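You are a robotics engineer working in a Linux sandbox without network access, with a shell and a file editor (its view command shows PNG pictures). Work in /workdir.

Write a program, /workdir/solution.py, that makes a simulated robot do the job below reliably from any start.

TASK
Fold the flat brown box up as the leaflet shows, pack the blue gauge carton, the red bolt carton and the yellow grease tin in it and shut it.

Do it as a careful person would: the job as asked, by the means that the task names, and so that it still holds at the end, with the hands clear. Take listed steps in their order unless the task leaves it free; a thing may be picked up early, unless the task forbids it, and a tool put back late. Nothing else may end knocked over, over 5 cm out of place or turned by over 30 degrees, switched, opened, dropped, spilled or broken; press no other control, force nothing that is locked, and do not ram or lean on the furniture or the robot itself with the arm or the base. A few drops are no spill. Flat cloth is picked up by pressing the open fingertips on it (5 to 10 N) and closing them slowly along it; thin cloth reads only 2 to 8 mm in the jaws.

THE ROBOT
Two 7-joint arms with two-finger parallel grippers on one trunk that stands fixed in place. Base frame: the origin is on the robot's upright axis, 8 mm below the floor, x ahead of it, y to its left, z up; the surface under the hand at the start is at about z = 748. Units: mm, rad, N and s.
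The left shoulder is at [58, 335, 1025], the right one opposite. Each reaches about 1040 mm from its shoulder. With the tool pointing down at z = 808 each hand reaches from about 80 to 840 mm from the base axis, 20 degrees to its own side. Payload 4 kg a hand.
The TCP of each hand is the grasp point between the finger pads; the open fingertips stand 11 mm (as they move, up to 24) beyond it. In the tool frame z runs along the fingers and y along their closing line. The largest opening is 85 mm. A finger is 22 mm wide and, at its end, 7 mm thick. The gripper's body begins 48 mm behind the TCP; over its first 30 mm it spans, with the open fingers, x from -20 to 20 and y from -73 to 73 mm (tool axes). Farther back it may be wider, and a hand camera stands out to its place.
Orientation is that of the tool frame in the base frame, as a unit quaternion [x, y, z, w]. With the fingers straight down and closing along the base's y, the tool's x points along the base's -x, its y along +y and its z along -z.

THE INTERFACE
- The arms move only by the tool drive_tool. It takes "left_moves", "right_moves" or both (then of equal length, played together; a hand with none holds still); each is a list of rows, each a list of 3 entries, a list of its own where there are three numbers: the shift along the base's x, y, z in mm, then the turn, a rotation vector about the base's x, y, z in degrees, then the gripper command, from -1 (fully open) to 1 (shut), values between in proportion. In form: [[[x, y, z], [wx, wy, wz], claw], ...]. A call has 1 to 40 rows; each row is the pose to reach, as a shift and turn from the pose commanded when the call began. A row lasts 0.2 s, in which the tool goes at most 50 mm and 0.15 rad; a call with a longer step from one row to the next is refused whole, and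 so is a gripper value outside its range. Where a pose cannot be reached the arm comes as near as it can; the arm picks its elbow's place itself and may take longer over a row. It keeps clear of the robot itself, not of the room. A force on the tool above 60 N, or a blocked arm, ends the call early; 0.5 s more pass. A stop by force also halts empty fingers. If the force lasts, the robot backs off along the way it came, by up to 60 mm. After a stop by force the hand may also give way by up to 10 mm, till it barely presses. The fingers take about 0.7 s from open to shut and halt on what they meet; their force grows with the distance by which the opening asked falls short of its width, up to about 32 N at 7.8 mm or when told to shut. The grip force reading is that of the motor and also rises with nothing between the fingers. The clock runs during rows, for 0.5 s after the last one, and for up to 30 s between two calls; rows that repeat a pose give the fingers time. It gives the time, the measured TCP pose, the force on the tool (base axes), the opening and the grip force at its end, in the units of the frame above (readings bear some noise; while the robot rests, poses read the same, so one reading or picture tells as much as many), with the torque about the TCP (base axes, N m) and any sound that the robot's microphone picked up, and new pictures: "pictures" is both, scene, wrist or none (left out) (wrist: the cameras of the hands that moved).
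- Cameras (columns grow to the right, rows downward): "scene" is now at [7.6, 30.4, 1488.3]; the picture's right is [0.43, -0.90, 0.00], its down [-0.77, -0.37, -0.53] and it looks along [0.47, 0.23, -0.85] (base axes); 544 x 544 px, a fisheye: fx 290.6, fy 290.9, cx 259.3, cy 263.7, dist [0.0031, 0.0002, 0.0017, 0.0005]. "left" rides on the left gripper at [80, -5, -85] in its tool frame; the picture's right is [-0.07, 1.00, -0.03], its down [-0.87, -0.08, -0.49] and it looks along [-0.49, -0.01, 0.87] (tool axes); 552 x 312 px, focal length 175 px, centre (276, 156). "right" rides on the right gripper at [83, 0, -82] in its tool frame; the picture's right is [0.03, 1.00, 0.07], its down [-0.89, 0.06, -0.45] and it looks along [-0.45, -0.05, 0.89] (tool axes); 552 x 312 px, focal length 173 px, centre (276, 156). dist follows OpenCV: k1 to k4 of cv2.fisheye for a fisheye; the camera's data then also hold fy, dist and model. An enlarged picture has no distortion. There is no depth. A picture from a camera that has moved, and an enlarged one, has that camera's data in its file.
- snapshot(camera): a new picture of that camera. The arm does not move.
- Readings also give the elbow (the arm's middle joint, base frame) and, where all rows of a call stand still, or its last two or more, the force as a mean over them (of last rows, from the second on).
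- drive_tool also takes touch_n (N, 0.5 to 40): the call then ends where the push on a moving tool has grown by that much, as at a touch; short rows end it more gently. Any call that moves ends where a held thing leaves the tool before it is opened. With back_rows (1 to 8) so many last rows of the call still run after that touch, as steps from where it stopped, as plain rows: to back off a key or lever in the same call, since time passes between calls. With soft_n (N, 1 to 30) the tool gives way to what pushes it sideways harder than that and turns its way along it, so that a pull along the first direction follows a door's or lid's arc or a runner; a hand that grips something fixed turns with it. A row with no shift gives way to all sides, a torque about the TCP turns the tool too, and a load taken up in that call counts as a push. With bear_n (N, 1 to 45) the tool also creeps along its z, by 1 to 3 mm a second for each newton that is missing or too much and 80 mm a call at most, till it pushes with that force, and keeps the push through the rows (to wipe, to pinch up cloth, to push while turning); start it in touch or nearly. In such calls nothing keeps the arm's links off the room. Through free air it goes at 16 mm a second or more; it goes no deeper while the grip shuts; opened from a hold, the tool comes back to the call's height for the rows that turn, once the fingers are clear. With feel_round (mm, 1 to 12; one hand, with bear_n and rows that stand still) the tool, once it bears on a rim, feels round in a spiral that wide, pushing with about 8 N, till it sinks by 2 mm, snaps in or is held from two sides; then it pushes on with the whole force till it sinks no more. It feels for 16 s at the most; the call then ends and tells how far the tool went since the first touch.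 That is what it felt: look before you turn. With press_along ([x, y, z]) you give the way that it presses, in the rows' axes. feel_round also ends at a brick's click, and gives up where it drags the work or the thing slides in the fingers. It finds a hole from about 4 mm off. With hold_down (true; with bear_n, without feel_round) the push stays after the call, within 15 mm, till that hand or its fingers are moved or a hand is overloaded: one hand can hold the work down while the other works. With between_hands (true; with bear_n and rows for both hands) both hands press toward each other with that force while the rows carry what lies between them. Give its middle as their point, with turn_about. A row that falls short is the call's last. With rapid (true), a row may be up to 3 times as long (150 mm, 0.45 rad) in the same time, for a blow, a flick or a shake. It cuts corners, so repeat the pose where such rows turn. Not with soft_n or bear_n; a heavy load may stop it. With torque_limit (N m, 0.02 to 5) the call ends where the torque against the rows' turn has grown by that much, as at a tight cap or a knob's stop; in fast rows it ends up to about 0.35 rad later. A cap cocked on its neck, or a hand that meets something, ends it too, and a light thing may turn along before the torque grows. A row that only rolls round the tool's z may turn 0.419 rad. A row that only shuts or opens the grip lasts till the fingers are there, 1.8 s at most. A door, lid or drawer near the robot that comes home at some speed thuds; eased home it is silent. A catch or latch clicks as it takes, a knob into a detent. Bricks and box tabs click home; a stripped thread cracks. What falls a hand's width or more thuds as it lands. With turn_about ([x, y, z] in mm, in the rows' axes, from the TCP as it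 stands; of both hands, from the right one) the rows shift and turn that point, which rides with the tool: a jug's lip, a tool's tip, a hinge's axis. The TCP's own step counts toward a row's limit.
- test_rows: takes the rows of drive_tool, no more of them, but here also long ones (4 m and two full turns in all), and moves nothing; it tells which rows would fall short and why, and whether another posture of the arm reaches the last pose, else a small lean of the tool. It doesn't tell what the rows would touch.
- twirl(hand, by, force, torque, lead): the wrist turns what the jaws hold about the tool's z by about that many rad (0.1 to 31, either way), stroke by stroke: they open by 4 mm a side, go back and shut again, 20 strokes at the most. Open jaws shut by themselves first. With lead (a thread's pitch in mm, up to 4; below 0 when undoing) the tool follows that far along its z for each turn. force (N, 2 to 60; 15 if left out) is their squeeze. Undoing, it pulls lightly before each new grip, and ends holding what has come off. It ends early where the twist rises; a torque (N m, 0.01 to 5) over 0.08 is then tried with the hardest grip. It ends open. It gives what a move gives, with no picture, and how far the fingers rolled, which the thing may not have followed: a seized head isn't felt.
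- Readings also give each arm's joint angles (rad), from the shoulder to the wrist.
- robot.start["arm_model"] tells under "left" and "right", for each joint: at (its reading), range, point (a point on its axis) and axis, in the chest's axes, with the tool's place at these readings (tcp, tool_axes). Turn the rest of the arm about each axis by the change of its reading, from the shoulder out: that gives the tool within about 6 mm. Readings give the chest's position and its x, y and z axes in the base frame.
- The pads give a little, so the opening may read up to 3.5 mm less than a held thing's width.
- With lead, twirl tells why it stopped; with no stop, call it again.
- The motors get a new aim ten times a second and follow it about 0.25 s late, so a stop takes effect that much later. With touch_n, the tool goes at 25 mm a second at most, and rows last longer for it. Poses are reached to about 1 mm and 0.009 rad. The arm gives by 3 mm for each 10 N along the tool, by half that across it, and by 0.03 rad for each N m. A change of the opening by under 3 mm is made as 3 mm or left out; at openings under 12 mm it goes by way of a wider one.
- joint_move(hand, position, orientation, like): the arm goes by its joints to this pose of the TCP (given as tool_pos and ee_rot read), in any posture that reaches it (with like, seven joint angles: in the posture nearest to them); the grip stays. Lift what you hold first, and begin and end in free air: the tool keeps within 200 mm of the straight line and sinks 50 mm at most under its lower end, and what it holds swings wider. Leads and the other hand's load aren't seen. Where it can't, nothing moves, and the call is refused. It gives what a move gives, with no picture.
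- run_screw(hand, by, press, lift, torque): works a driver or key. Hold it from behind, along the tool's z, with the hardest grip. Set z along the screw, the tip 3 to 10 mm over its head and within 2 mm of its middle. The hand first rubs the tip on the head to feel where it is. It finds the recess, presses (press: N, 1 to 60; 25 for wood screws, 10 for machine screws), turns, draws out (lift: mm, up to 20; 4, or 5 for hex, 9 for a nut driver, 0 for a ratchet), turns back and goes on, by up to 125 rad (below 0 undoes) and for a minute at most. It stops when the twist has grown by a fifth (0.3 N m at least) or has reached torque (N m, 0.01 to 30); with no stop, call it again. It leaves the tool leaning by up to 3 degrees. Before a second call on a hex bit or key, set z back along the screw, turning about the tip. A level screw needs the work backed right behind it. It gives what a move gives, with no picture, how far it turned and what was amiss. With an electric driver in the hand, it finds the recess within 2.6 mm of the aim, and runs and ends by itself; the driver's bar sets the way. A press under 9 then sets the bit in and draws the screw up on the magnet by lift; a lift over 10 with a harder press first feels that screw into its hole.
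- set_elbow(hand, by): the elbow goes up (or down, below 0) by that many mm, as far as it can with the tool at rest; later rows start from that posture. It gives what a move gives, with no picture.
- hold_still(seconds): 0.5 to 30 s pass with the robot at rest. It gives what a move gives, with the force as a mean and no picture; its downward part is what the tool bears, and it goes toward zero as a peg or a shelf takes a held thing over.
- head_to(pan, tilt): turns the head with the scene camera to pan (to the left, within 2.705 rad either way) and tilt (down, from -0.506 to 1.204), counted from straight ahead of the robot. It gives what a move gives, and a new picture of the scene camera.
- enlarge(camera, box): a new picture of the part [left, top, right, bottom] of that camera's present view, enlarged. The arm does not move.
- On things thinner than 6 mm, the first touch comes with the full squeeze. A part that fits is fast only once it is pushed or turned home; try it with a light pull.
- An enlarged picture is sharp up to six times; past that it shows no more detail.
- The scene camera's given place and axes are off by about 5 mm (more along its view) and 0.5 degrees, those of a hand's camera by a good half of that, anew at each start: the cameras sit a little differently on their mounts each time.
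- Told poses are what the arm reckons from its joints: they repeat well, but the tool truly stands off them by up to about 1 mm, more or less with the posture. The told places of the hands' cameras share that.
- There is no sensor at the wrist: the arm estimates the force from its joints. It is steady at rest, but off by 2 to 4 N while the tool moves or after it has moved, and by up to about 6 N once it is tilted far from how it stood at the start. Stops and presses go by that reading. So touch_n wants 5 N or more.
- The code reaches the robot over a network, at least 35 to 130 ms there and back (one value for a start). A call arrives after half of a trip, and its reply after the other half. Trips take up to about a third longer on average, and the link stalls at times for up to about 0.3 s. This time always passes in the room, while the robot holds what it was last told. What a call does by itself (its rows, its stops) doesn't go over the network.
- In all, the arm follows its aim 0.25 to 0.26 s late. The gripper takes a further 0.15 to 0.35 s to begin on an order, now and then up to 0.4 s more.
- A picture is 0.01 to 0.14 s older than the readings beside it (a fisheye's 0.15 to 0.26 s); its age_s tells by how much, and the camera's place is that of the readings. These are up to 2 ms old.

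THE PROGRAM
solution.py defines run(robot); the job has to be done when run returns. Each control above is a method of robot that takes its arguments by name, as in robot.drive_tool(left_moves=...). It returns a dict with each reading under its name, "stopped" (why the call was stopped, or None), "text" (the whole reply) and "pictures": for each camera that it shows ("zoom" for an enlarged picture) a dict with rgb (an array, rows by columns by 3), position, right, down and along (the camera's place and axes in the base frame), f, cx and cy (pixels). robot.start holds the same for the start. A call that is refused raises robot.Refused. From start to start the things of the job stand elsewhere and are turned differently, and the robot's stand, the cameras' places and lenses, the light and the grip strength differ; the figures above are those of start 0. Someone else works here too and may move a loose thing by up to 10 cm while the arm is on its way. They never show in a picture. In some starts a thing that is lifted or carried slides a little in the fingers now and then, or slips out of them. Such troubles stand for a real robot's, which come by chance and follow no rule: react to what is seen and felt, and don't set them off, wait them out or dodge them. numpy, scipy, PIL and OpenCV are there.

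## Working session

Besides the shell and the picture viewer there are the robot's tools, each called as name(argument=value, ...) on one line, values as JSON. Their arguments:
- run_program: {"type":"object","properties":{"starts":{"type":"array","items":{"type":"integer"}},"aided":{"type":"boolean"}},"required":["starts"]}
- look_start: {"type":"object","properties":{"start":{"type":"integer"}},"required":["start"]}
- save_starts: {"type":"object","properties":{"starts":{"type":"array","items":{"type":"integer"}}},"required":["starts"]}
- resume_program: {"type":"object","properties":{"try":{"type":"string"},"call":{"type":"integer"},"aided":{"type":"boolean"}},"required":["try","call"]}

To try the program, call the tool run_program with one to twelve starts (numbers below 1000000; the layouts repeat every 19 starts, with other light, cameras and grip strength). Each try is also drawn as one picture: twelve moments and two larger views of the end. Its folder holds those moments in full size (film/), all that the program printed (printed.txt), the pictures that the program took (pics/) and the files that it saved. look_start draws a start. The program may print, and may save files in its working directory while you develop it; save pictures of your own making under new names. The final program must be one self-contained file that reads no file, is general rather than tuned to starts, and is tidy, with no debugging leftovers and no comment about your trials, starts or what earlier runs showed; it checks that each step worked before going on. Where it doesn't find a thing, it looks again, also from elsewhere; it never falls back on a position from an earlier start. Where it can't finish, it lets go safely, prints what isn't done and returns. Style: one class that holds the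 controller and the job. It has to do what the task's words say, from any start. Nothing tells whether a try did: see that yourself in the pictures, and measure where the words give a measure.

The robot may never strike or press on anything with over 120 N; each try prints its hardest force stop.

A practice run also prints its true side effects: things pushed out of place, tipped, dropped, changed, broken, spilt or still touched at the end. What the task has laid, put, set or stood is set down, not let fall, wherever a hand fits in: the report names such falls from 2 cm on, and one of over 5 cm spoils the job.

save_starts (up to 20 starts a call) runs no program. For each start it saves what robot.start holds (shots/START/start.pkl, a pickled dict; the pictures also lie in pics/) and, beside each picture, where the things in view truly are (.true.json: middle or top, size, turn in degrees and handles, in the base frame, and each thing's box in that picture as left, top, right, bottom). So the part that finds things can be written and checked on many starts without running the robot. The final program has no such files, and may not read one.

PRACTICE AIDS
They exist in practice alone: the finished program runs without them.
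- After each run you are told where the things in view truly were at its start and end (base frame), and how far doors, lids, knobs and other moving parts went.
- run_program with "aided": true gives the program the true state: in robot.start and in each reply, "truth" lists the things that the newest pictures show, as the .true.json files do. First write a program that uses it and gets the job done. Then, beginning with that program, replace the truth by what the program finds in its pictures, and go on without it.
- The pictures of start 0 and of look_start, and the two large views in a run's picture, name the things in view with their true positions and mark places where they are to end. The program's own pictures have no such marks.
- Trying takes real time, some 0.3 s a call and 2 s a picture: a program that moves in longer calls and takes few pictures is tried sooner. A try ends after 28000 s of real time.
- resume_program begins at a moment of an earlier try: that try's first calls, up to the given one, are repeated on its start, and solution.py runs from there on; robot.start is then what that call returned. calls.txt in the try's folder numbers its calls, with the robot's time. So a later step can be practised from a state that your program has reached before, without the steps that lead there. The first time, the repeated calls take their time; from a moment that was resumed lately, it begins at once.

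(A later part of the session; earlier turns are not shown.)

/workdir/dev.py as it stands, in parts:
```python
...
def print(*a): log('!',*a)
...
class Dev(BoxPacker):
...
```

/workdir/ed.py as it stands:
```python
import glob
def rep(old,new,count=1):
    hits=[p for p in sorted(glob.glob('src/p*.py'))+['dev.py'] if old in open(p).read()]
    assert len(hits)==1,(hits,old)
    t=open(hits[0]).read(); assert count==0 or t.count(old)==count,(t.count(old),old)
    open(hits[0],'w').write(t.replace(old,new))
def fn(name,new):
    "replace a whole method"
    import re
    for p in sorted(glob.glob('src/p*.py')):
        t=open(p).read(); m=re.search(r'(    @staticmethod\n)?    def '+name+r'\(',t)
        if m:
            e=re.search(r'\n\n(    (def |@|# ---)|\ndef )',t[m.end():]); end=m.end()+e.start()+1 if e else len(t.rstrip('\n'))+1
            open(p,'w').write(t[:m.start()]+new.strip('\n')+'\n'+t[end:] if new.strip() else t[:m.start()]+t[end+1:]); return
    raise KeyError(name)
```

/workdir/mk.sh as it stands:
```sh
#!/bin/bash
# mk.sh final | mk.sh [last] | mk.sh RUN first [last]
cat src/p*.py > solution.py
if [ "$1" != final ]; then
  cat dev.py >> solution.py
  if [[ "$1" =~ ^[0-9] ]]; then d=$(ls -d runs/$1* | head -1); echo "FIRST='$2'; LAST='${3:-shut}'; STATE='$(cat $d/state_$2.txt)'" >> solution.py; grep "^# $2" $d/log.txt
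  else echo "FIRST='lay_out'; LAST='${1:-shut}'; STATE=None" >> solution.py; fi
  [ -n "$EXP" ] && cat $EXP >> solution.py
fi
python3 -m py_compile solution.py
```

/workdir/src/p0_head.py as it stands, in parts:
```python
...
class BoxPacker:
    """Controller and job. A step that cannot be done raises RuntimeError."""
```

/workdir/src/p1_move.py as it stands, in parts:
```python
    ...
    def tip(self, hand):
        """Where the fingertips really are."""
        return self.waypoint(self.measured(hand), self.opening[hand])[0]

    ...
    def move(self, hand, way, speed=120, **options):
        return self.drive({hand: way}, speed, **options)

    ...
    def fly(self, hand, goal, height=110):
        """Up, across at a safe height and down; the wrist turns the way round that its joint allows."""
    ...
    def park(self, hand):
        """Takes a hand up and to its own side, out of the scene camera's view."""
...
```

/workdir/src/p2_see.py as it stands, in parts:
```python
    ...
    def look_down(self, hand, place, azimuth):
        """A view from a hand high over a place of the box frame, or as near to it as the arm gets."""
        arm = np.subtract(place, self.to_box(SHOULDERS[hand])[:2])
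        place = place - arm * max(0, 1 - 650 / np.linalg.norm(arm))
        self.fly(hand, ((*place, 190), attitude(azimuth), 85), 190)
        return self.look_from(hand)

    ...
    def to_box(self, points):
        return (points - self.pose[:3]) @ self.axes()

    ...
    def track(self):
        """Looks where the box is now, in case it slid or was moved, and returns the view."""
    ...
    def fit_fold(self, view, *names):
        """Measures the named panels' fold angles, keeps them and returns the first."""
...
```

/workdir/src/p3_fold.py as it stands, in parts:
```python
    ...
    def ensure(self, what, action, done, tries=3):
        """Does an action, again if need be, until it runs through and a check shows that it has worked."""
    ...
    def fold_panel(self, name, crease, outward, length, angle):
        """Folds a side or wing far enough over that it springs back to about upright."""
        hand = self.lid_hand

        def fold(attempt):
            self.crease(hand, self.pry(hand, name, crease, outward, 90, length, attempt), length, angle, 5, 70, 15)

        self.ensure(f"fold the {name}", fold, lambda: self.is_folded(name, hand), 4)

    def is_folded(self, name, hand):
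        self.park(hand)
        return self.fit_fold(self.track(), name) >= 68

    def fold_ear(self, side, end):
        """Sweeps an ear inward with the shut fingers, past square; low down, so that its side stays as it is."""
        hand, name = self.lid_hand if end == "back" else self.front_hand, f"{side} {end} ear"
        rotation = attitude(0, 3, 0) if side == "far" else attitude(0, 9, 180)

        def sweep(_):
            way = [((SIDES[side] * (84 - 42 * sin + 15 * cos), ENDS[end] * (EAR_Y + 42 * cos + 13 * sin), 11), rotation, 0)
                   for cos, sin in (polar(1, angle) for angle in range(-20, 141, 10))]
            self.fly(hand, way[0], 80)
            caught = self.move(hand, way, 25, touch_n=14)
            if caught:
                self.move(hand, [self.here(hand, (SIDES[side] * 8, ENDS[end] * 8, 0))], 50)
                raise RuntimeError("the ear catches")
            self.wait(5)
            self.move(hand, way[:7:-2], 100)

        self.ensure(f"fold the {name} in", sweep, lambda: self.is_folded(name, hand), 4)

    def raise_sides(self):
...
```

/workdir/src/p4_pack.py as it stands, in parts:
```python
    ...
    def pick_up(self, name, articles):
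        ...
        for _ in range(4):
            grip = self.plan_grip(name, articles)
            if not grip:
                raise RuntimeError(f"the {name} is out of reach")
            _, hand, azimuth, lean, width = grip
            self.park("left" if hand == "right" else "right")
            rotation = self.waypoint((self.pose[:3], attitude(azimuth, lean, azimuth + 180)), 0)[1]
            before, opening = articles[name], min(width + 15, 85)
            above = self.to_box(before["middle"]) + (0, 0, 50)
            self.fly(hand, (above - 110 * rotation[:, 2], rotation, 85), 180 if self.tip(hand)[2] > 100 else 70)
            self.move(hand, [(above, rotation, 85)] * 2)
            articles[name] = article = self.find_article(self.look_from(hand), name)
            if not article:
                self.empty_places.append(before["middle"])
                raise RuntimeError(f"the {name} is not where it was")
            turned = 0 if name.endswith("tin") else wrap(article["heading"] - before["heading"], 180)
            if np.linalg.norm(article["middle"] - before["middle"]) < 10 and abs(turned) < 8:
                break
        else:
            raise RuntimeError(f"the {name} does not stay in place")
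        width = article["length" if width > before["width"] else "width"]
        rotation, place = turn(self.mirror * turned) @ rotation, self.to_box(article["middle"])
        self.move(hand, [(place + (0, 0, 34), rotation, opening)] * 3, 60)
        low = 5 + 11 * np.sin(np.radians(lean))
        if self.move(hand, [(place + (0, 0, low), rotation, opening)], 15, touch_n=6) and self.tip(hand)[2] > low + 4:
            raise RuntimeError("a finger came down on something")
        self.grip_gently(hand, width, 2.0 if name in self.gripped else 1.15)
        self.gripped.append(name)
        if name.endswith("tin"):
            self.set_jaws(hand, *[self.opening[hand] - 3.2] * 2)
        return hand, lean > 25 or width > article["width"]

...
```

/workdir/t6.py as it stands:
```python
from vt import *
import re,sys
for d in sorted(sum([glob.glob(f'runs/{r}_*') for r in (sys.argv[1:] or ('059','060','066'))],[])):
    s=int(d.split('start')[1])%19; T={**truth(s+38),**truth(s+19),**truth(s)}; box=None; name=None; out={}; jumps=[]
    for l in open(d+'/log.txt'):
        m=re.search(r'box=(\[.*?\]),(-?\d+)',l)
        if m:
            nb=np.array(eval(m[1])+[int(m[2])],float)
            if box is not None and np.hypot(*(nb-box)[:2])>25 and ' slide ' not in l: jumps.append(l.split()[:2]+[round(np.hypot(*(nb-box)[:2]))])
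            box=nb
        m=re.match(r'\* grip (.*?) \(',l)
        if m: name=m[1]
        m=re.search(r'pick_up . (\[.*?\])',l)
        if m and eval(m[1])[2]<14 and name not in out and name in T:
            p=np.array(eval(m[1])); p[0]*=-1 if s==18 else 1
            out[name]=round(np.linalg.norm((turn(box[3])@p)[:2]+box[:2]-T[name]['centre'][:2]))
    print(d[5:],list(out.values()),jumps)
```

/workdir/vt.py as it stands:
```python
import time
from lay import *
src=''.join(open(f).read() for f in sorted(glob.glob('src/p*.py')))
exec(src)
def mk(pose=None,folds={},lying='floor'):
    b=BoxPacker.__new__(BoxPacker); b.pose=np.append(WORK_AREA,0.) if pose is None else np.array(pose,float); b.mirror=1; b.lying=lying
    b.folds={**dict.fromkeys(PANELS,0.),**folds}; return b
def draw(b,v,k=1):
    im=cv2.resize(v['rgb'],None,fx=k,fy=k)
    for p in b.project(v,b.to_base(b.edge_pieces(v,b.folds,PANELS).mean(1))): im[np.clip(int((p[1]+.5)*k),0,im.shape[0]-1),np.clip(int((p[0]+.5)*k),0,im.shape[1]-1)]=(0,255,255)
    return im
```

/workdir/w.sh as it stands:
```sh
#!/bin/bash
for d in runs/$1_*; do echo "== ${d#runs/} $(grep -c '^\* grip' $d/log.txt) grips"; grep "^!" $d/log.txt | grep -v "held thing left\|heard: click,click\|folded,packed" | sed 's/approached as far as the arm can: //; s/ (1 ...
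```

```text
truly, at the end (base frame, mm): flat brown box middle [412.0, -17.0, 738.0], turned 7.0 degrees; blue gauge carton middle [378.0, -9.0, 750.0], turned 96.0 degrees; flat brown box inside top [411.0, -15.0, 740.0], turned 7.0 degrees; red bolt carton middle [442.0, 12.0, 750.0], turned 7.0 degrees; yellow grease tin middle [445.0, -38.0, 751.0], turned 76.0 degrees; steel knurled nut middle [520.0, -477.0, 875.0], turned -22.0 degrees; lantern handle middle [559.0, -493.0, 884.0], turned -22.0 degrees; lantern hood middle [559.0, -493.0, 838.0], turned -22.0 degrees; yellow towel middle [329.0, 522.0, 761.0], its own corners [[352.0, 534.0, 740.0], [395.0, 591.0, 754.0], [378.0, 588.0, 796.0], [305.0, 369.0, 745.0]], 23% lying open; orange lantern middle [551.0, -515.0, 810.0], turned -22.0 degrees; red tray middle [565.0, -314.0, 753.0], turned -122.0 degrees; flat brown box wall top middle [420.0, -85.0, 786.0], turned to 80.8 degrees (shut 90.0, open 0.0); flat brown box front wall middle [420.0, -88.0, 762.0], turned to 89.5 degrees (shut 90.0, open 0.0); flat brown box inner wall middle [419.0, -81.0, 763.0], turned to 98.2 degrees (shut 90.0, open 0.0); flat brown box lid flap middle [419.0, -77.0, 767.0], turned to 87.2 degrees (shut 90.0, open 0.0); flat brown box back wall middle [403.0, 55.0, 762.0], turned to 87.3 degrees (shut 90.0, open 0.0)
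truly, parts that move: flat brown box inner wall turns from 90 (shut) to 0 (open) degrees: 0 at the start, 0 to 109.9 on the way, 98.2 at the end; flat brown box left front ear turns from 90 (shut) to 0 (open) degrees: -0 at the start, -8.3 to 147.6 on the way, 89.6 at the end; flat brown box wall top turns from 90 (shut) to 0 (open) degrees: -0 at the start, -0 to 98.4 on the way, 80.8 at the end; flat brown box front wall turns from 90 (shut) to 0 (open) degrees: -0 at the start, -0 to 91.2 on the way, 89.5 at the end; flat brown box right back ear turns from 90 (shut) to 0 (open) degrees: 0 at the start, -6.3 to 141 on the way, 89.5 at the end; flat brown box right lid wing turns from 90 (shut) to 0 (open) degrees: 0 at the start, 0 to 156.1 on the way, 92.1 at the end; flat brown box lid flap turns from 90 (shut) to 0 (open) degrees: 0 at the start, -2.6 to 110.2 on the way, 87.2 at the end; flat brown box back wall turns from 90 (shut) to 0 (open) degrees: -0 at the start, -0.7 to 90.5 on the way, 87.3 at the end

start 69: the program ran to its end; ended at 929 s after 357 calls; force stops 0; side effects: none; picture: runs/069_start69/film.png
truly, at the start (base frame, mm): flat brown box middle [574.0, 53.0, 751.0], turned 10.0 degrees; blue gauge carton middle [617.0, -181.0, 760.0], turned 149.0 degrees; flat brown box inside top [574.0, 55.0, 752.0], turned 10.0 degrees; red bolt carton middle [721.0, 139.0, 759.0], turned 22.0 degrees; yellow grease tin middle [725.0, -75.0, 760.0], turned 170.0 degrees; flat brown box lid middle [542.0, 235.0, 751.0], turned to -0.0 degrees (shut 90.0, open 0.0); flat brown box left lid wing middle [448.0, 222.0, 751.0], turned to 0.0 degrees (shut 90.0, open 0.0); flat brown box back wall middle [558.0, 147.0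, 751.0], turned to -0.0 degrees (shut 90.0, open 0.0); flat brown box left back ear middle [454.0, 128.0, 751.0], turned to 0.0 degrees (shut 90.0, open 0.0); flat brown box lid flap middle [527.0, 319.0, 751.0], turned to 0.0 degrees (shut 90.0, open 0.0); steel knurled nut middle [554.0, -473.0, 887.0], turned -115.0 degrees; flat brown box right lid wing middle [635.0, 255.0, 751.0], turned to 0.0 degrees (shut 90.0, open 0.0); lantern handle middle [536.0, -512.0, 896.0], turned -115.0 degrees; flat brown box right back ear middle [661.0, 164.0, 751.0], turned to 0.0 degrees (shut 90.0, open 0.0); flat brown box left side middle [471.0, 35.0, 751.0], turned to -0.0 degrees (shut 90.0, open 0.0); lantern hood middle [536.0, -512.0, 851.0], turned -115.0 degrees
truly, at the end (base frame, mm): flat brown box middle [556.0, 41.0, 751.0], turned 3.0 degrees; red bolt carton middle [588.0, 67.0, 762.0], turned 3.0 degrees; yellow grease tin middle [590.0, 17.0, 763.0], turned 67.0 degrees; lantern handle middle [536.0, -512.0, 896.0], turned -115.0 degrees; lantern hood middle [536.0, -512.0, 851.0], turned -115.0 degrees; steel knurled nut middle [518.0, -551.0, 887.0], turned -115.0 degrees; orange lantern middle [515.0, -502.0, 823.0], turned -115.0 degrees; red tray middle [637.0, -333.0, 765.0], turned -114.0 degrees; yellow towel middle [543.0, 583.0, 774.0], its own corners [[567.0, 591.0, 752.0], [617.0, 642.0, 766.0], [600.0, 642.0, 808.0], [497.0, 435.0, 758.0]], 23% lying open; flat brown box back wall middle [552.0, 113.0, 775.0], turned to 87.4 degrees (shut 90.0, open 0.0); flat brown box right back ear middle [607.0, 112.0, 775.0], turned to 89.5 degrees (shut 90.0, open 0.0); flat brown box left lid wing middle [479.0, 41.0, 779.0], turned to 92.2 degrees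 (shut 90.0, open 0.0); flat brown box left side middle [474.0, 36.0, 775.0], turned to 89.3 degrees (shut 90.0, open 0.0); flat brown box lid middle [555.0, 48.0, 797.0], turned to 93.6 degrees (shut 90.0, open 0.0); corroded battery middle [573.0, -685.0, 802.0], turned -140.0 degrees; flat brown box wall top middle [559.0, -28.0, 798.0], turned to 83.0 degrees (shut 90.0, open 0.0)
truly, parts that move: flat brown box lid turns from 90 (shut) to 0 (open) degrees: -0 at the start, -0.2 to 93.6 on the way, 93.6 at the end; flat brown box left lid wing turns from 90 (shut) to 0 (open) degrees: 0 at the start, 0 to 155.6 on the way, 92.2 at the end; flat brown box back wall turns from 90 (shut) to 0 (open) degrees: -0 at the start, -0.2 to 90.5 on the way, 87.4 at the end; flat brown box left back ear turns from 90 (shut) to 0 (open) degrees: 0 at the start, -9.7 to 143.9 on the way, 89.5 at the end; flat brown box lid flap turns from 90 (shut) to 0 (open) degrees: 0 at the start, -3.7 to 99.8 on the way, 86.1 at the end; flat brown box right lid wing turns from 90 (shut) to 0 (open) degrees: 0 at the start, 0 to 155.2 on the way, 91.9 at the end; flat brown box right back ear turns from 90 (shut) to 0 (open) degrees: 0 at the start, -7.5 to 142.2 on the way, 89.5 at the end; flat brown box left side turns from 90 (shut) to 0 (open) degrees: -0 at the start, -0 to 139.1 on the way, 89.3 at the end

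start 63: the program ran to its end; ended at 942 s after 380 calls; force stops 0; side effects: none; picture: runs/069_start63/film.png
truly, at the start (base frame, mm): flat brown box middle [506.0, 34.0, 749.0], turned -4.0 degrees; blue gauge carton middle [639.0, -211.0, 757.0], turned -26.0 degrees; flat brown box inside top [506.0, 36.0, 750.0], turned -4.0 degrees; red bolt carton middle [703.0, 180.0, 757.0], turned 89.0 degrees; yellow grease tin middle [685.0, -47.0, 758.0], turned 107.0 degrees; flat brown box lid middle [518.0, 219.0, 749.0], turned to 0.0 degrees (shut 90.0, open 0.0); flat brown box back wall middle [512.0, 130.0, 749.0], turned to -0.0 degrees (shut 90.0, open 0.0); flat brown box left lid wing middle [424.0, 229.0, 749.0], turned to 0.0 degrees (shut 90.0, open 0.0); flat brown box right lid wing middle [613.0, 216.0, 749.0], turned to 0.0 degrees (shut 90.0, open 0.0); flat brown box lid flap middle [524.0, 305.0, 749.0], turned to 0.0 degrees (shut 90.0, open 0.0); flat brown box left back ear middle [407.0, 136.0, 749.0], turned to 0.0 degrees (shut 90.0, open 0.0); flat brown box right back ear middle [617.0, 122.0, 749.0], turned to 0.0 degrees (shut 90.0, open 0.0); flat brown box left side middle [401.0, 42.0, 749.0], turned to -0.0 degrees (shut 90.0, open 0.0); flat brown box right side middle [611.0, 27.0, 749.0], turned to -0.0 degrees (shut 90.0, open 0.0); flat brown box inner wall middle [496.0, -114.0, 749.0], turned to 0.0 degrees (shut 90.0, open 0.0); flat brown box wall top middle [497.0, -87.0, 749.0], turned to 0.0 degrees (shut 90.0, open 0.0)
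truly, at the end (base frame, mm): flat brown box middle [494.0, -18.0, 749.0], turned -6.0 degrees; flat brown box inside top [494.0, -16.0, 750.0], turned -6.0 degrees; red bolt carton middle [531.0, 4.0, 760.0], turned 174.0 degrees; steel knurled nut middle [499.0, -515.0, 885.0], turned -103.0 degrees; lantern handle middle [489.0, -557.0, 894.0], turned -103.0 degrees; lantern hood middle [489.0, -557.0, 849.0], turned -103.0 degrees; steel knurled nut middle [479.0, -599.0, 885.0], turned -103.0 degrees; yellow towel middle [537.0, 481.0, 772.0], its own corners [[562.0, 487.0, 750.0], [616.0, 533.0, 764.0], [599.0, 535.0, 806.0], [479.0, 337.0, 755.0]], 23% lying open; orange lantern middle [467.0, -552.0, 821.0], turned -103.0 degrees; red tray middle [558.0, -392.0, 763.0], turned -124.0 degrees; flat brown box wall top middle [488.0, -86.0, 796.0], turned to 82.4 degrees (shut 90.0, open 0.0); flat brown box front wall middle [487.0, -89.0, 772.0], turned to 89.4 degrees (shut 90.0, open 0.0); flat brown box inner wall middle [488.0, -82.0, 773.0], turned to 96.6 degrees (shut 90.0, open 0.0); flat brown box lid flap middle [488.0, -78.0, 776.0], turned to 86.8 degrees (shut 90.0, open 0.0); flat brown box back wall middle [501.0, 55.0, 772.0], turned to 87.3 degrees (shut 90.0, open 0.0); flat brown box lid middle [495.0, -11.0, 796.0], turned to 92.7 degrees (shut 90.0, open 0.0)
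truly, parts that move: flat brown box lid turns from 90 (shut) to 0 (open) degrees: 0 at the start, 0 to 92.7 on the way, 92.7 at the end; flat brown box back wall turns from 90 (shut) to 0 (open) degrees: -0 at the start, -0.8 to 90.6 on the way, 87.3 at the end; flat brown box left lid wing turns from 90 (shut) to 0 (open) degrees: 0 at the start, 0 to 157.5 on the way, 93.2 at the end; flat brown box right lid wing turns from 90 (shut) to 0 (open) degrees: 0 at the start, 0 to 157.4 on the way, 93.1 at the end; flat brown box lid flap turns from 90 (shut) to 0 (open) degrees: 0 at the start, -2.8 to 103.1 on the way, 86.8 at the end; flat brown box left back ear turns from 90 (shut) to 0 (open) degrees: 0 at the start, -7.4 to 142.9 on the way, 89.4 at the end; flat brown box right back ear turns from 90 (shut) to 0 (open) degrees: 0 at the start, -0.9 to 140.5 on the way, 89.4 at the end; flat brown box left side turns from 90 (shut) to 0 (open) degrees: -0 at the start, -0 to 138.1 on the way, 89.2 at the end

start 65: the program ran to its end; ended at 1097 s after 440 calls; force stops 0; side effects: none; picture: runs/069_start65/film.png
truly, at the start (base frame, mm): flat brown box middle [612.0, 6.0, 747.0], turned 21.0 degrees; blue gauge carton middle [840.0, -62.0, 756.0], turned -73.0 degrees; flat brown box inside top [611.0, 7.0, 749.0], turned 21.0 degrees; red bolt carton middle [765.0, 169.0, 755.0], turned 171.0 degrees; yellow grease tin middle [817.0, -165.0, 756.0], turned -171.0 degrees; flat brown box lid middle [545.0, 178.0, 747.0], turned to -0.0 degrees (shut 90.0, open 0.0); flat brown box left lid wing middle [456.0, 147.0, 747.0], turned to 0.0 degrees (shut 90.0, open 0.0); flat brown box lid flap middle [515.0, 258.0, 747.0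], turned to 0.0 degrees (shut 90.0, open 0.0); flat brown box back wall middle [578.0, 94.0, 747.0], turned to -0.0 degrees (shut 90.0, open 0.0); flat brown box right lid wing middle [633.0, 215.0, 747.0], turned to 0.0 degrees (shut 90.0, open 0.0); flat brown box left back ear middle [480.0, 56.0, 747.0], turned to 0.0 degrees (shut 90.0, open 0.0); flat brown box right back ear middle [676.0, 132.0, 747.0], turned to 0.0 degrees (shut 90.0, open 0.0); flat brown box left front ear middle [549.0, -123.0, 747.0], turned to -0.0 degrees (shut 90.0, open 0.0); flat brown box left side middle [514.0, -32.0, 747.0], turned to 0.0 degrees (shut 90.0, open 0.0); flat brown box right side middle [710.0, 43.0, 747.0], turned to -0.0 degrees (shut 90.0, open 0.0); steel knurled nut middle [548.0, -476.0, 884.0], turned -84.0 degrees
truly, at the end (base frame, mm): flat brown box middle [607.0, 0.0, 747.0], turned 8.0 degrees; blue gauge carton middle [570.0, 13.0, 759.0], turned 95.0 degrees; red bolt carton middle [636.0, 29.0, 758.0], turned -172.0 degrees; lantern handle middle [553.0, -519.0, 893.0], turned -84.0 degrees; lantern hood middle [553.0, -519.0, 847.0], turned -84.0 degrees; orange lantern middle [530.0, -521.0, 819.0], turned -84.0 degrees; red tray middle [685.0, -327.0, 760.0], turned -148.0 degrees; corroded battery middle [580.0, -663.0, 799.0], turned -132.0 degrees; flat brown box left back ear middle [543.0, 60.0, 771.0], turned to 89.4 degrees (shut 90.0, open 0.0); flat brown box back wall middle [597.0, 72.0, 771.0], turned to 87.3 degrees (shut 90.0, open 0.0); flat brown box wall top middle [617.0, -68.0, 795.0], turned to 82.6 degrees (shut 90.0, open 0.0); flat brown box front wall middle [617.0, -71.0, 771.0], turned to 89.4 degrees (shut 90.0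, open 0.0); flat brown box inner wall middle [616.0, -64.0, 772.0], turned to 96.5 degrees (shut 90.0, open 0.0); flat brown box lid flap middle [616.0, -59.0, 774.0], turned to 86.6 degrees (shut 90.0, open 0.0); flat brown box left side middle [526.0, -11.0, 771.0], turned to 89.2 degrees (shut 90.0, open 0.0); flat brown box left lid wing middle [532.0, -6.0, 776.0], turned to 93.8 degrees (shut 90.0, open 0.0)
truly, parts that move: flat brown box lid turns from 90 (shut) to 0 (open) degrees: -0 at the start, -0.7 to 93 on the way, 93 at the end; flat brown box left lid wing turns from 90 (shut) to 0 (open) degrees: 0 at the start, 0 to 157.4 on the way, 93.8 at the end; flat brown box lid flap turns from 90 (shut) to 0 (open) degrees: 0 at the start, -0.3 to 114.8 on the way, 86.6 at the end; flat brown box back wall turns from 90 (shut) to 0 (open) degrees: -0 at the start, -0.5 to 90.6 on the way, 87.3 at the end; flat brown box right lid wing turns from 90 (shut) to 0 (open) degrees: 0 at the start, 0 to 158.5 on the way, 94.5 at the end; flat brown box left back ear turns from 90 (shut) to 0 (open) degrees: 0 at the start, -7.8 to 145.3 on the way, 89.4 at the end; flat brown box right back ear turns from 90 (shut) to 0 (open) degrees: 0 at the start, -7 to 139.4 on the way, 89.4 at the end; flat brown box left front ear turns from 90 (shut) to 0 (open) degrees: -0 at the start, -7.9 to 149.4 on the way, 89.6 at the end

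start 56: the program ran to its end; ended at 914 s after 360 calls; force stops 0; side effects: none; picture: runs/069_start56/film.png
truly, at the start (base frame, mm): flat brown box middle [449.0, 53.0, 750.0], turned 168.0 degrees; blue gauge carton middle [708.0, -129.0, 758.0], turned -98.0 degrees; flat brown box inside top [448.0, 52.0, 752.0], turned 168.0 degrees; red bolt carton middle [651.0, 134.0, 758.0], turned 115.0 degrees; yellow grease tin middle [701.0, 9.0, 759.0], turned 143.0 degrees; flat brown box inner wall middle [479.0, 199.0, 750.0], turned to 0.0 degrees (shut 90.0, open 0.0); flat brown box wall top middle [473.0, 173.0, 750.0], turned to -0.0 degrees (shut 90.0, open 0.0); flat brown box front wall middle [468.0, 147.0, 750.0], turned to -0.0 degrees (shut 90.0, open 0.0); flat brown box left front ear middle [571.0, 127.0, 750.0], turned to -0.0 degrees (shut 90.0, open 0.0); flat brown box right front ear middle [366.0, 170.0, 750.0], turned to -0.0 degrees (shut 90.0, open 0.0); flat brown box left side middle [551.0, 32.0, 750.0], turned to -0.0 degrees (shut 90.0, open 0.0); flat brown box right side middle [346.0, 75.0, 750.0], turned to -0.0 degrees (shut 90.0, open 0.0); flat brown box lid middle [411.0, -128.0, 750.0], turned to 0.0 degrees (shut 90.0, open 0.0); flat brown box lid flap middle [393.0, -212.0, 750.0], turned to 0.0 degrees (shut 90.0, open 0.0); flat brown box left lid wing middle [503.0, -150.0, 750.0], turned to 0.0 degrees (shut 90.0, open 0.0); flat brown box right lid wing middle [317.0, -112.0, 750.0], turned to 0.0 degrees (shut 90.0, open 0.0)
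truly, at the end (base frame, mm): flat brown box middle [483.0, 11.0, 750.0], turned -179.0 degrees; flat brown box inside top [483.0, 10.0, 752.0], turned -179.0 degrees; yellow grease tin middle [515.0, 37.0, 762.0], turned -97.0 degrees; steel knurled nut middle [504.0, -553.0, 886.0], turned -97.0 degrees; lantern handle middle [499.0, -595.0, 896.0], turned -97.0 degrees; lantern hood middle [499.0, -595.0, 850.0], turned -97.0 degrees; yellow towel middle [539.0, 515.0, 773.0], its own corners [[563.0, 522.0, 751.0], [615.0, 570.0, 766.0], [598.0, 571.0, 807.0], [486.0, 369.0, 757.0]], 23% lying open; steel knurled nut middle [494.0, -638.0, 886.0], turned -97.0 degrees; orange lantern middle [476.0, -593.0, 822.0], turned -97.0 degrees; red tray middle [616.0, -371.0, 763.0], turned -105.0 degrees; flat brown box wall top middle [483.0, 80.0, 798.0], turned to 83.7 degrees (shut 90.0, open 0.0); flat brown box front wall middle [483.0, 83.0, 774.0], turned to 89.4 degrees (shut 90.0, open 0.0); flat brown box inner wall middle [483.0, 76.0, 775.0], turned to 95.4 degrees (shut 90.0, open 0.0); flat brown box lid flap middle [483.0, 72.0, 777.0], turned to 86.4 degrees (shut 90.0, open 0.0); flat brown box back wall middle [484.0, -61.0, 774.0], turned to 87.4 degrees (shut 90.0, open 0.0); flat brown box right side middle [401.0, 11.0, 774.0], turned to 89.3 degrees (shut 90.0, open 0.0)
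truly, parts that move: flat brown box inner wall turns from 90 (shut) to 0 (open) degrees: 0 at the start, 0 to 109 on the way, 95.4 at the end; flat brown box wall top turns from 90 (shut) to 0 (open) degrees: -0 at the start, -0 to 97.7 on the way, 83.7 at the end; flat brown box front wall turns from 90 (shut) to 0 (open) degrees: -0 at the start, -0 to 90.2 on the way, 89.4 at the end; flat brown box left front ear turns from 90 (shut) to 0 (open) degrees: -0 at the start, -7.4 to 140.1 on the way, 89.6 at the end; flat brown box right front ear turns from 90 (shut) to 0 (open) degrees: -0 at the start, -10.8 to 147.8 on the way, 89.6 at the end; flat brown box left side turns from 90 (shut) to 0 (open) degrees: -0 at the start, -0 to 138.1 on the way, 89.3 at the end; flat brown box right side turns from 90 (shut) to 0 (open) degrees: -0 at the start, -0 to 139.7 on the way, 89.3 at the end; flat brown box lid turns from 90 (shut) to 0 (open) degrees: 0 at the start, -0.1 to 93.2 on the way, 93.2 at the end
```

```bash
cd /workdir; ./w.sh 069; python3 t6.py 069; grep -c "folded,packed" runs/069_*/log.txt; cat runs/069_start65/printed.txt | head -20
```

```text
== 069_start38 3 grips
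== 069_start51 3 grips
      1 ! bring it over the tray: not yet done
      1 ! TXT 278 fly right hand out of reach,row 1 (row 1: joint 6 at its end; short by 28.0 mm and 0.0 rad)
== 069_start54 3 grips
      1 ! take the lid by its flap: not yet done
== 069_start56 3 grips
== 069_start61 4 grips
== 069_start63 3 grips
== 069_start65 4 grips
      1 ! fold the far side: not yet done
      1 ! fold the far side: the panel's edge was not felt
      1 ! TXT 414 fly right hand out of reach,row 4 (row 4: joint 4,6 at its end; short by 12.0 mm and 0.017 rad)
== 069_start66 3 grips
      1 ! bring it over the tray: not yet done
== 069_start68 3 grips
== 069_start69 3 grips
069_start38 [3, 6, 5] []
069_start51 [122, 1, 3] [['247', 'pick_up', 48]]
069_start54 [3, 67, 2] []
069_start56 [4, 5, 6] []
069_start61 [3, 1, 0] []
069_start63 [0, 4, 2] []
069_start65 [4, 1, 62] []
069_start66 [4, 5, 1] []
069_start68 [5, 5, 5] []
069_start69 [2, 9, 3] []
runs/069_start38/log.txt:1
runs/069_start51/log.txt:1
runs/069_start54/log.txt:1
runs/069_start56/log.txt:1
runs/069_start61/log.txt:1
runs/069_start63/log.txt:1
runs/069_start65/log.txt:1
runs/069_start66/log.txt:1
runs/069_start68/log.txt:1
runs/069_start69/log.txt:1
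```

```bash
cd /workdir && grep -A12 "^# pack" runs/069_start51/log.txt | cut -c1-150; grep -B12 -A8 "bring it over" runs/069_start51/log.txt | grep -v jaws | cut -c1-150; echo; grep -B8 -A7 "bring it over" runs/069_start66/log.txt | grep -v jaws| cut -c1-150
```

```text
# pack call 234 t 678.4
  fit [561.5,19.7,743.2,-14.6] 0.51
  fit [561.5,19.7,743.2,-14.6] 0.51
* 235 track [-2.5,-0.3,-0.3] -0.6
* 236 blue [-6.3,-2.8] [0.6,-2.9] -0.4
* 236 red [-4.9,-0.1] [-1.9,-2.7] 1.1
* 236 yellow [-6.5,-4.5] [-0.4,-0.4] 
* grip blue gauge carton ('left',[10.3,359.6,17.0,70.6])
  237 fly l [191.6,80.2,156.5] F [2,0,0] [0,-1,0] w 85.3    [28,58,13,38,-6,67,-20]
  238 fly l [189.7,82.1,153.8] F [1,1,0] [0,-1,0] w 85.3    [28,58,14,38,-6,67,-20]
  239 pick_up l [221.0,91.1,48.7] F [2,0,-1] [0,0,0] w 85.3    
* 240 blue [1.1,0.6] [-0.4,0.1] -0.4
  241 fly l [-246.0,297.5,232.8] F [1,-1,1] [0,0,0] w 85.3    [7,8,16,109,-2,62,10]
  268 pack_article r [130.2,89.5,31.8] F [0,0,-1] [2,1,0] w 44.7 4.5   
  269 fly r [175.1,30.0,64.7] F [0,-2,-1] [1,0,0] w 44.7 4.8   [15,72,-6,25,-18,76,79]
  270 fly r [-32.0,14.7,64.9] F [0,0,0] [2,0,-1] w 44.7 4.9   [51,74,39,24,-22,105,-139]
  fit [530.3,52.5,743.2,-22.8] 0.28
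  fit [530.0,52.5,743.2,-22.8] 0.28
* 271 track [-1.7,0.5,-0.3] 0.2
! bring it over the tray: not yet done
  272 fly r [-32.5,14.6,64.4] F [0,0,-1] [3,-1,1] w 44.7 4.3   [48,80,37,7,-26,115,-154]
  fit [530.3,52.7,743.2,-22.8] 0.24
  fit [530.3,52.7,743.2,-22.8] 0.24
* 273 track [-1.7,0.7,-0.3] 0.2
  274 set_down r [-32.3,13.6,17.2] F [0,0,0] [3,-1,0] w 44.7 4.3   
  275 set_down r [-32.1,14.5,11.7] F [-1,0,1] [3,-1,0] w 44.7 4.5  STOP 
  277 set_down r [-32.3,14.5,68.3] F [-2,0,0] [3,-1,0] w 51.3    

  333 pack_article l [106.0,280.1,28.4] F [-1,0,-2] [-1,-1,0] w 48.0 27.2   
  334 fly l [174.5,29.2,61.1] F [-2,1,-1] [-1,0,0] w 48.0 27.2 LBe=87 RBe=85 B=42 Lid=8 Fl=46 box=[469,-172,733],-7,0  [41,66,13,37,-14,66,12]
  335 fly l [32.2,-25.1,60.8] F [-2,0,-1] [-1,0,0] w 48.0 26.5   [46,57,1,58,-9,58,51]
  fit [467.8,-172.3,731.2,-7.9] 0.37
  fit [467.8,-172.3,731.2,-7.9] 0.37
* 336 track [-1.2,-0.3,-0.3] -0.9
! bring it over the tray: not yet done
  337 fly l [31.7,-24.9,61.5] F [-3,-1,0] [-1,0,0] w 48.0 26.4   [46,58,0,54,-8,60,55]
  fit [467.5,-172.5,731.2,-7.8] 0.37
  fit [467.5,-172.5,731.2,-7.9] 0.37
* 338 track [-1.5,-0.5,-0.3] -0.8
  339 set_down l [32.5,-24.8,13.9] F [0,2,1] [-1,0,0] w 48.0 26.5   
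  340 set_down l [32.6,-24.8,5.9] F [-1,0,1] [-1,0,0] w 48.0 26.8   
```

```bash
cd /workdir && grep -B14 -A14 "take the lid by" runs/069_start54/log.txt | cut -c1-130; echo; grep -B19 -A12 "fold the far side" runs/069_start65/log.txt | grep -v "  fit" | cut -c1-130
```

```text
  164 pry l [-0.5,260.9,10.4] F [0,0,1] [-9,-11,35] w 85.2    
  165 pry l [-0.2,254.6,5.2] F [0,0,2] [-9,-11,34] w 85.2    
  166 pry l [-0.1,254.1,2.7] F [-1,-1,2] [-9,-11,34] w 85.2   STOP 
  167 pry l [-0.1,247.8,1.2] F [-3,1,1] [-9,-11,34] w 85.2   STOP 
  168 pry l [0.7,245.6,24.2] F [-1,20,1] [-9,-12,34] w 85.6  Lid=8  
  169 pry l [0.0,256.1,12.4] F [0,-2,0] [-9,-11,34] w 85.2  Lid=0  
  170 pry l [-0.4,255.0,6.0] F [0,0,1] [-9,-11,34] w 85.2    
  171 pry l [-0.5,255.8,3.1] F [0,0,3] [-9,-11,34] w 85.2   STOP 
  172 pry l [1.2,247.8,2.0] F [1,1,0] [-9,-11,34] w 85.2   STOP 
  173 pry l [1.3,243.7,35.0] F [0,25,3] [-9,-12,34] w 85.6  Lid=12  
  174 pry l [-1.1,253.3,18.1] F [0,-1,0] [-9,-11,34] w 85.2  Lid=0  
  175 push_over l [-0.9,275.8,13.0] F [1,0,-1] [-9,-11,34] w 25.1    
  176 push_over l [-1.1,251.0,21.9] F [1,-1,-2] [-9,-11,34] w 25.1    
  177 pinch l [-0.6,260.6,16.4] F [1,-3,0] [-8,-11,34] w 0.0    
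! take the lid by its flap: not yet done
  178 fly l [-1.4,226.1,27.1] F [0,-1,0] [-8,-10,33] w 85.2  box=[510,17,751],-5,0  [9,41,2,99,-8,39,4]
  179 fly l [0.7,226.6,28.5] F [-1,-1,-1] [-8,-9,33] w 85.2    [9,41,2,99,-8,39,4]
  180 pry l [0.8,260.6,10.6] F [-2,-1,-1] [-8,-10,34] w 85.2    
  181 pry l [0.7,254.7,5.6] F [0,0,0] [-8,-10,33] w 85.2    
  182 pry l [0.5,254.2,3.0] F [0,-1,0] [-8,-10,34] w 85.2   STOP 
  183 pry l [-0.2,248.1,2.4] F [-2,1,0] [-8,-10,34] w 85.2   STOP 
  184 pry l [0.8,238.8,26.4] F [-3,15,7] [-8,-10,33] w 85.6  Fl=40  
  185 pry l [-0.0,256.4,12.1] F [0,0,0] [-8,-10,34] w 85.2  Fl=17  
  186 pry l [0.3,256.1,5.5] F [0,-1,1] [-8,-10,33] w 85.2    
  187 pry l [1.0,256.9,3.2] F [0,0,2] [-8,-10,34] w 85.2   STOP 
  188 pry l [0.0,245.9,2.9] F [-1,2,1] [-8,-10,33] w 85.2  Fl=18 STOP 
  189 pry l [-0.2,225.3,33.1] F [0,3,0] [-8,-10,33] w 85.2  Lid=3 Fl=63  
  190 pry l [-0.0,251.8,18.1] F [-1,-1,1] [-8,-10,34] w 85.2  Lid=0 Fl=31  
  191 push_over l [-0.3,274.0,12.8] F [1,-1,-1] [-8,-9,34] w 25.1  Fl=30  

  58 pry l [95.0,29.8,5.9] F [0,0,0] [-4,1,35] w 85.1    
  59 pry l [95.8,29.9,1.9] F [1,0,4] [-4,1,35] w 85.8    
  60 pry l [85.0,30.4,2.3] F [1,2,1] [-4,1,35] w 85.1   STOP 
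  61 pry l [72.8,33.6,28.2] F [10,5,0] [-7,0,36] w 85.8  Rs=34 box=[590,-5,747],9,0  
  62 pry l [93.6,29.8,12.1] F [0,2,0] [-4,1,35] w 85.1  Rs=13 box=[592,-4,747],9,0  
  63 pry l [93.0,29.8,4.8] F [0,2,0] [-4,1,35] w 85.1    
  64 pry l [93.6,28.6,2.6] F [0,1,0] [-4,1,35] w 85.1   STOP 
  65 pry l [82.2,30.9,2.8] F [2,0,2] [-4,1,35] w 85.8   STOP 
  66 pry l [56.2,30.0,38.9] F [3,2,-4] [-5,2,35] w 85.1  Rs=66 box=[591,-4,747],10,0  
  67 pry l [87.6,30.5,19.7] F [0,1,-1] [-5,2,35] w 85.1  Rs=32  
  68 push_over l [85.8,29.9,5.5] F [2,1,-2] [-5,2,35] w 70.4    
  69 push_over l [16.1,29.3,29.5] F [7,0,2] [-5,2,35] w 70.7  Rs=137 RFe=-5 RBe=-5  
  71 crease l [69.2,29.8,81.6] F [1,3,-2] [-5,2,35] w 70.4  Rs=82 RFe=-1 RBe=-1  
  72 fly l [-139.8,396.4,226.7] F [1,1,-1] [-4,2,35] w 70.4    [-9,8,-3,108,0,62,5]
  73 fly l [-139.3,395.8,228.0] F [2,1,-1] [-5,1,35] w 70.4    [-9,8,-3,107,0,63,6]
* 74 track [1.0,0.8,0.7] 0.2
* 74 fold far side 2 82.1
! fold the far side: not yet done
  75 fly l [67.1,29.1,29.0] F [1,0,-2] [-4,2,35] w 85.1  Ls=44  [29,65,13,45,-15,73,-118]
  76 fly l [65.3,30.6,26.5] F [1,1,-2] [-4,2,35] w 85.1    [29,64,13,46,-14,72,-119]
  77 pry l [99.1,31.2,10.7] F [1,2,-2] [-4,2,35] w 85.1    
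  78 pry l [93.9,30.7,4.9] F [0,1,-2] [-4,2,35] w 85.1    
  79 pry l [94.4,30.1,2.1] F [1,1,0] [-4,2,35] w 85.1   STOP 
  80 pry l [68.3,30.4,2.6] F [3,1,1] [-4,2,35] w 85.1    
  81 fly l [-123.7,400.5,233.8] F [1,1,-2] [-4,2,34] w 85.1    [-5,8,0,108,0,63,6]
* 82 track [0.7,0.8,0.7] 0.0
* 82 fold far side 85 82.0
! fold the far side: the panel's edge was not felt
  83 fly l [97.3,31.7,26.8] F [2,1,-2] [-4,2,35] w 85.1    [27,70,15,33,-17,80,-117]
  84 fly l [98.1,30.0,27.1] F [2,2,-2] [-4,2,35] w 85.1    [27,70,15,32,-17,81,-118]
  85 push_over l [90.6,29.0,7.2] F [0,2,-1] [-4,2,35] w 70.1    
  86 push_over l [19.4,29.5,29.6] F [3,2,3] [-4,2,35] w 70.4  Rs=137 RFe=-4 RBe=-4 box=[592,-4,747],10,0  
  88 crease l [72.4,28.8,82.6] F [0,2,-2] [-3,2,35] w 70.1  Rs=82 RFe=-1 RBe=-1  
  89 fly l [-124.4,398.3,228.1] F [1,2,-1] [-3,2,35] w 70.1    [-3,8,3,108,0,63,6]
* 90 track [0.2,0.8,0.7] 0.1
* 90 fold far side 85 82.0
  91 fly l [-97.9,28.5,27.4] F [0,2,0] [-3,2,35] w 84.8    [48,46,16,89,-14,44,-126]
  92 fly l [-98.6,30.0,27.4] F [1,1,0] [-3,2,35] w 84.8    [48,46,17,90,-14,42,-126]
```

```bash
cd /workdir && grep -A50 "^# pack" runs/069_start51/log.txt | tail -39 | grep -v jaws | cut -c1-170; ls runs/069_start51/film runs/069_start51/pics | tr '\n' ' ' | sed 's/[0-9a-z_]*\.json //g'
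```

```text
  241 fly l [-246.0,297.5,232.8] F [1,-1,1] [0,0,0] w 85.3    [7,8,16,109,-2,62,10]
  242 fly l [-243.1,297.0,234.4] F [0,0,0] [-1,0,0] w 85.3    [8,8,16,108,-2,63,9]
  243 fly r [144.3,45.0,150.1] F [0,-1,-1] [1,1,-1] w 85.3    [17,65,-4,28,-19,79,74]
  244 pick_up r [131.9,87.9,49.0] F [1,-1,0] [1,1,0] w 85.3    
* 245 blue [-0.3,1.2] [-2.1,-0.4] 0.2
  246 pick_up r [133.4,87.0,43.8] F [3,-3,10] [0,1,-1] w 60.3  box=[568,20,772],-15,16  
  247 pick_up r [130.4,89.0,9.3] F [0,0,0] [2,1,0] w 60.3  LBe=84 RBe=84 B=40 box=[532,52,745],-23,0  
  268 pack_article r [130.2,89.5,31.8] F [0,0,-1] [2,1,0] w 44.7 4.5   
  269 fly r [175.1,30.0,64.7] F [0,-2,-1] [1,0,0] w 44.7 4.8   [15,72,-6,25,-18,76,79]
  270 fly r [-32.0,14.7,64.9] F [0,0,0] [2,0,-1] w 44.7 4.9   [51,74,39,24,-22,105,-139]
  fit [530.3,52.5,743.2,-22.8] 0.28
  fit [530.0,52.5,743.2,-22.8] 0.28
* 271 track [-1.7,0.5,-0.3] 0.2
! bring it over the tray: not yet done
  272 fly r [-32.5,14.6,64.4] F [0,0,-1] [3,-1,1] w 44.7 4.3   [48,80,37,7,-26,115,-154]
  fit [530.3,52.7,743.2,-22.8] 0.24
  fit [530.3,52.7,743.2,-22.8] 0.24
* 273 track [-1.7,0.7,-0.3] 0.2
  274 set_down r [-32.3,13.6,17.2] F [0,0,0] [3,-1,0] w 44.7 4.3   
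runs/069_start51/film: 00_0s.png 01_32s.png 02_59s.png 03_99s.png 04_137s.png 05_212s.png 06_281s.png 07_400s.png 08_497s.png 09_699s.png 10_819s.png 11_956s.png  runs/069_start51/pics: 000_left.png 000_right.png 000_scene.png 005_scene.png 006_zoom.png 007_zoom.png 013_right.png 016_right.png 019_zoom.png 020_zoom.png 025_zoom.png 061_zoom.png 064_left.png 066_left.png 069_zoom.png 070_zoom.png 076_zoom.png 099_zoom.png 108_zoom.png 115_zoom.png 123_zoom.png 126_zoom.png 131_zoom.png 138_zoom.png 145_zoom.png 146_zoom.png 193_zoom.png 194_zoom.png 198_zoom.png 232_zoom.png 252_zoom.png 271_zoom.png 279_zoom.png 280_zoom.png 284_left.png 290_right.png 317_zoom.png 319_zoom.png 328_zoom.png 329_zoom.png 332_right.png 352_zoom.png 358_zoom.png 359_zoom.png 362_left.png 389_zoom.png 395_zoom.png 399_zoom.png 417_zoom.png 418_zoom.png 
```

```bash
cd /workdir && python3 -c "
from PIL import Image
a=Image.open('runs/069_start51/film/09_699s.png').convert('RGB'); b=Image.open('runs/069_start51/pics/290_right.png').convert('RGB'); c=Image.open('runs/069_start51/pics/279_zoom.png').convert('RGB'); print(a.size,c.size)
W=Image.new('RGB',(1400,420)); W.paste(a.resize((420,420)),(0,0)); W.paste(b,(420,0)); W.paste(c.resize((420,420)),(980,0)); W.save('v.png')"; grep "B=" runs/069_start51/log.txt | grep -B3 " 247 " | cut -c1-150
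```

```text
(640, 400) (544, 544)
  181 raise_back r [-0.9,-60.4,153.0] F [1,-1,1] [1,0,-2] w 0.0  B=43 Fl=10 box=[568,24,753],-13,6  
  182 raise_back l [-0.5,260.1,15.7] F [0,0,0] [1,-1,1] w 2.9  B=37 Lid=1 Fl=55 box=[566,33,785],-13,34  
  233 fold_lid_parts l [0.6,209.4,134.3] F [1,1,0] [-1,-1,-1] w 36.0  LBe=85 RBe=85 B=41 Lid=-1 Fl=50 box=[564,20,745],-14,0  
  247 pick_up r [130.4,89.0,9.3] F [0,0,0] [2,1,0] w 60.3  LBe=84 RBe=84 B=40 box=[532,52,745],-23,0  
```

View /workdir/v.png

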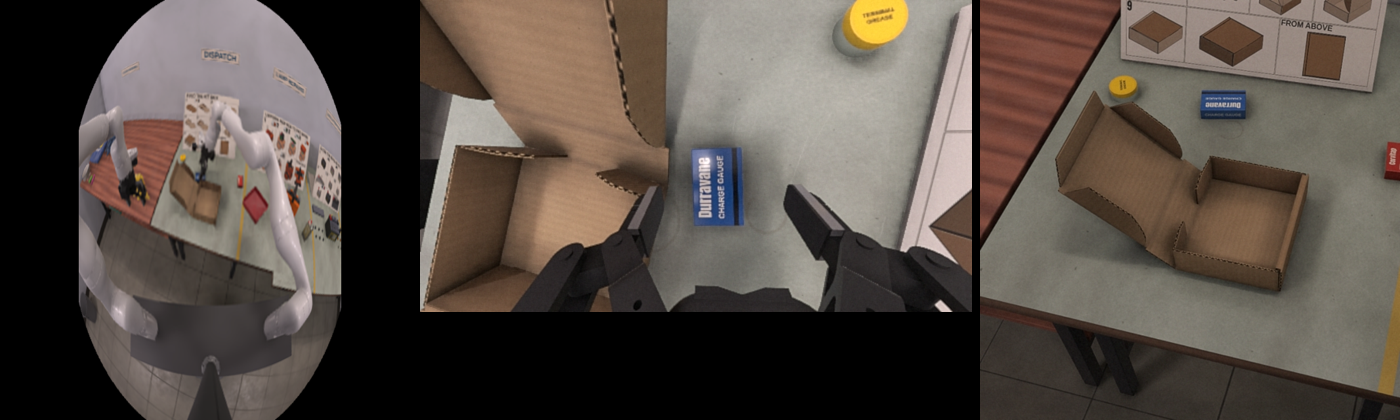

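```bash
cd /workdir && cat > e4.py <<'EOF'
from ed import *
rep('''            above = self.to_box(before["middle"]) + (0, 0, 50)
            self.fly(hand, (above - 110 * rotation[:, 2], rotation, 85), 180 if self.tip(hand)[2] > 100 else 70)
            self.move(hand, [(above, rotation, 85)] * 2)
''','''            above = self.to_box(before["middle"]) + (0, 0, 56)
            self.fly(hand, (above - 110 * rotation[:, 2], rotation, opening), 180 if self.tip(hand)[2] > 100 else 70)
            self.move(hand, [(above, rotation, opening)] * 2)
''')
rep('''        self.move(hand, [(place + (0, 0, 34), rotation, opening)] * 3, 60)
        low = 5 + 11 * np.sin(np.radians(lean))
        if self.move(hand, [(place + (0, 0, low), rotation, opening)], 15, touch_n=6) and self.tip(hand)[2] > low + 4:
''','''        self.move(hand, [(place + (0, 0, 54), rotation, opening)], 60)
        low = 5 + 11 * np.sin(np.radians(lean))
        if self.move(hand, [(place + (0, 0, low), rotation, opening)], 15, touch_n=6) and self.tip(hand)[2] > low + 4:
''')
rep('''        self.ensure(f"fold the {name}", fold, lambda: self.is_folded(name, hand), 4)

    def is_folded(self, name, hand):
        self.park(hand)
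        return self.fit_fold(self.track(), name) >= 68
''','''        def upright():
            view = self.look_down(hand, crease, 90)  # from the head, flat and upright can look alike
            self.park(hand)
            self.track()
            return self.fit_fold(view, name) >= 68

        self.ensure(f"fold the {name}", fold, upright, 4)
''')
rep('''        self.ensure(f"fold the {name} in", sweep, lambda: self.is_folded(name, hand), 4)
''','''        def folded():
            self.park(hand)
            return self.fit_fold(self.track(), name) >= 68

        self.ensure(f"fold the {name} in", sweep, folded, 4)
''')
EOF
python3 e4.py; cat > exp1.py <<'EOF'
_fp=BoxPacker.fold_panel
def fold_panel(s,name,crease,*a):
    old=dict(s.folds); s.fit_fold(s.look_down(s.lid_hand,crease,90),name); s.folds=old; _fp(s,name,crease,*a)
Dev.fold_panel=fold_panel
EOF
EXP=exp1.py ./mk.sh
```

```text
(no output)
```

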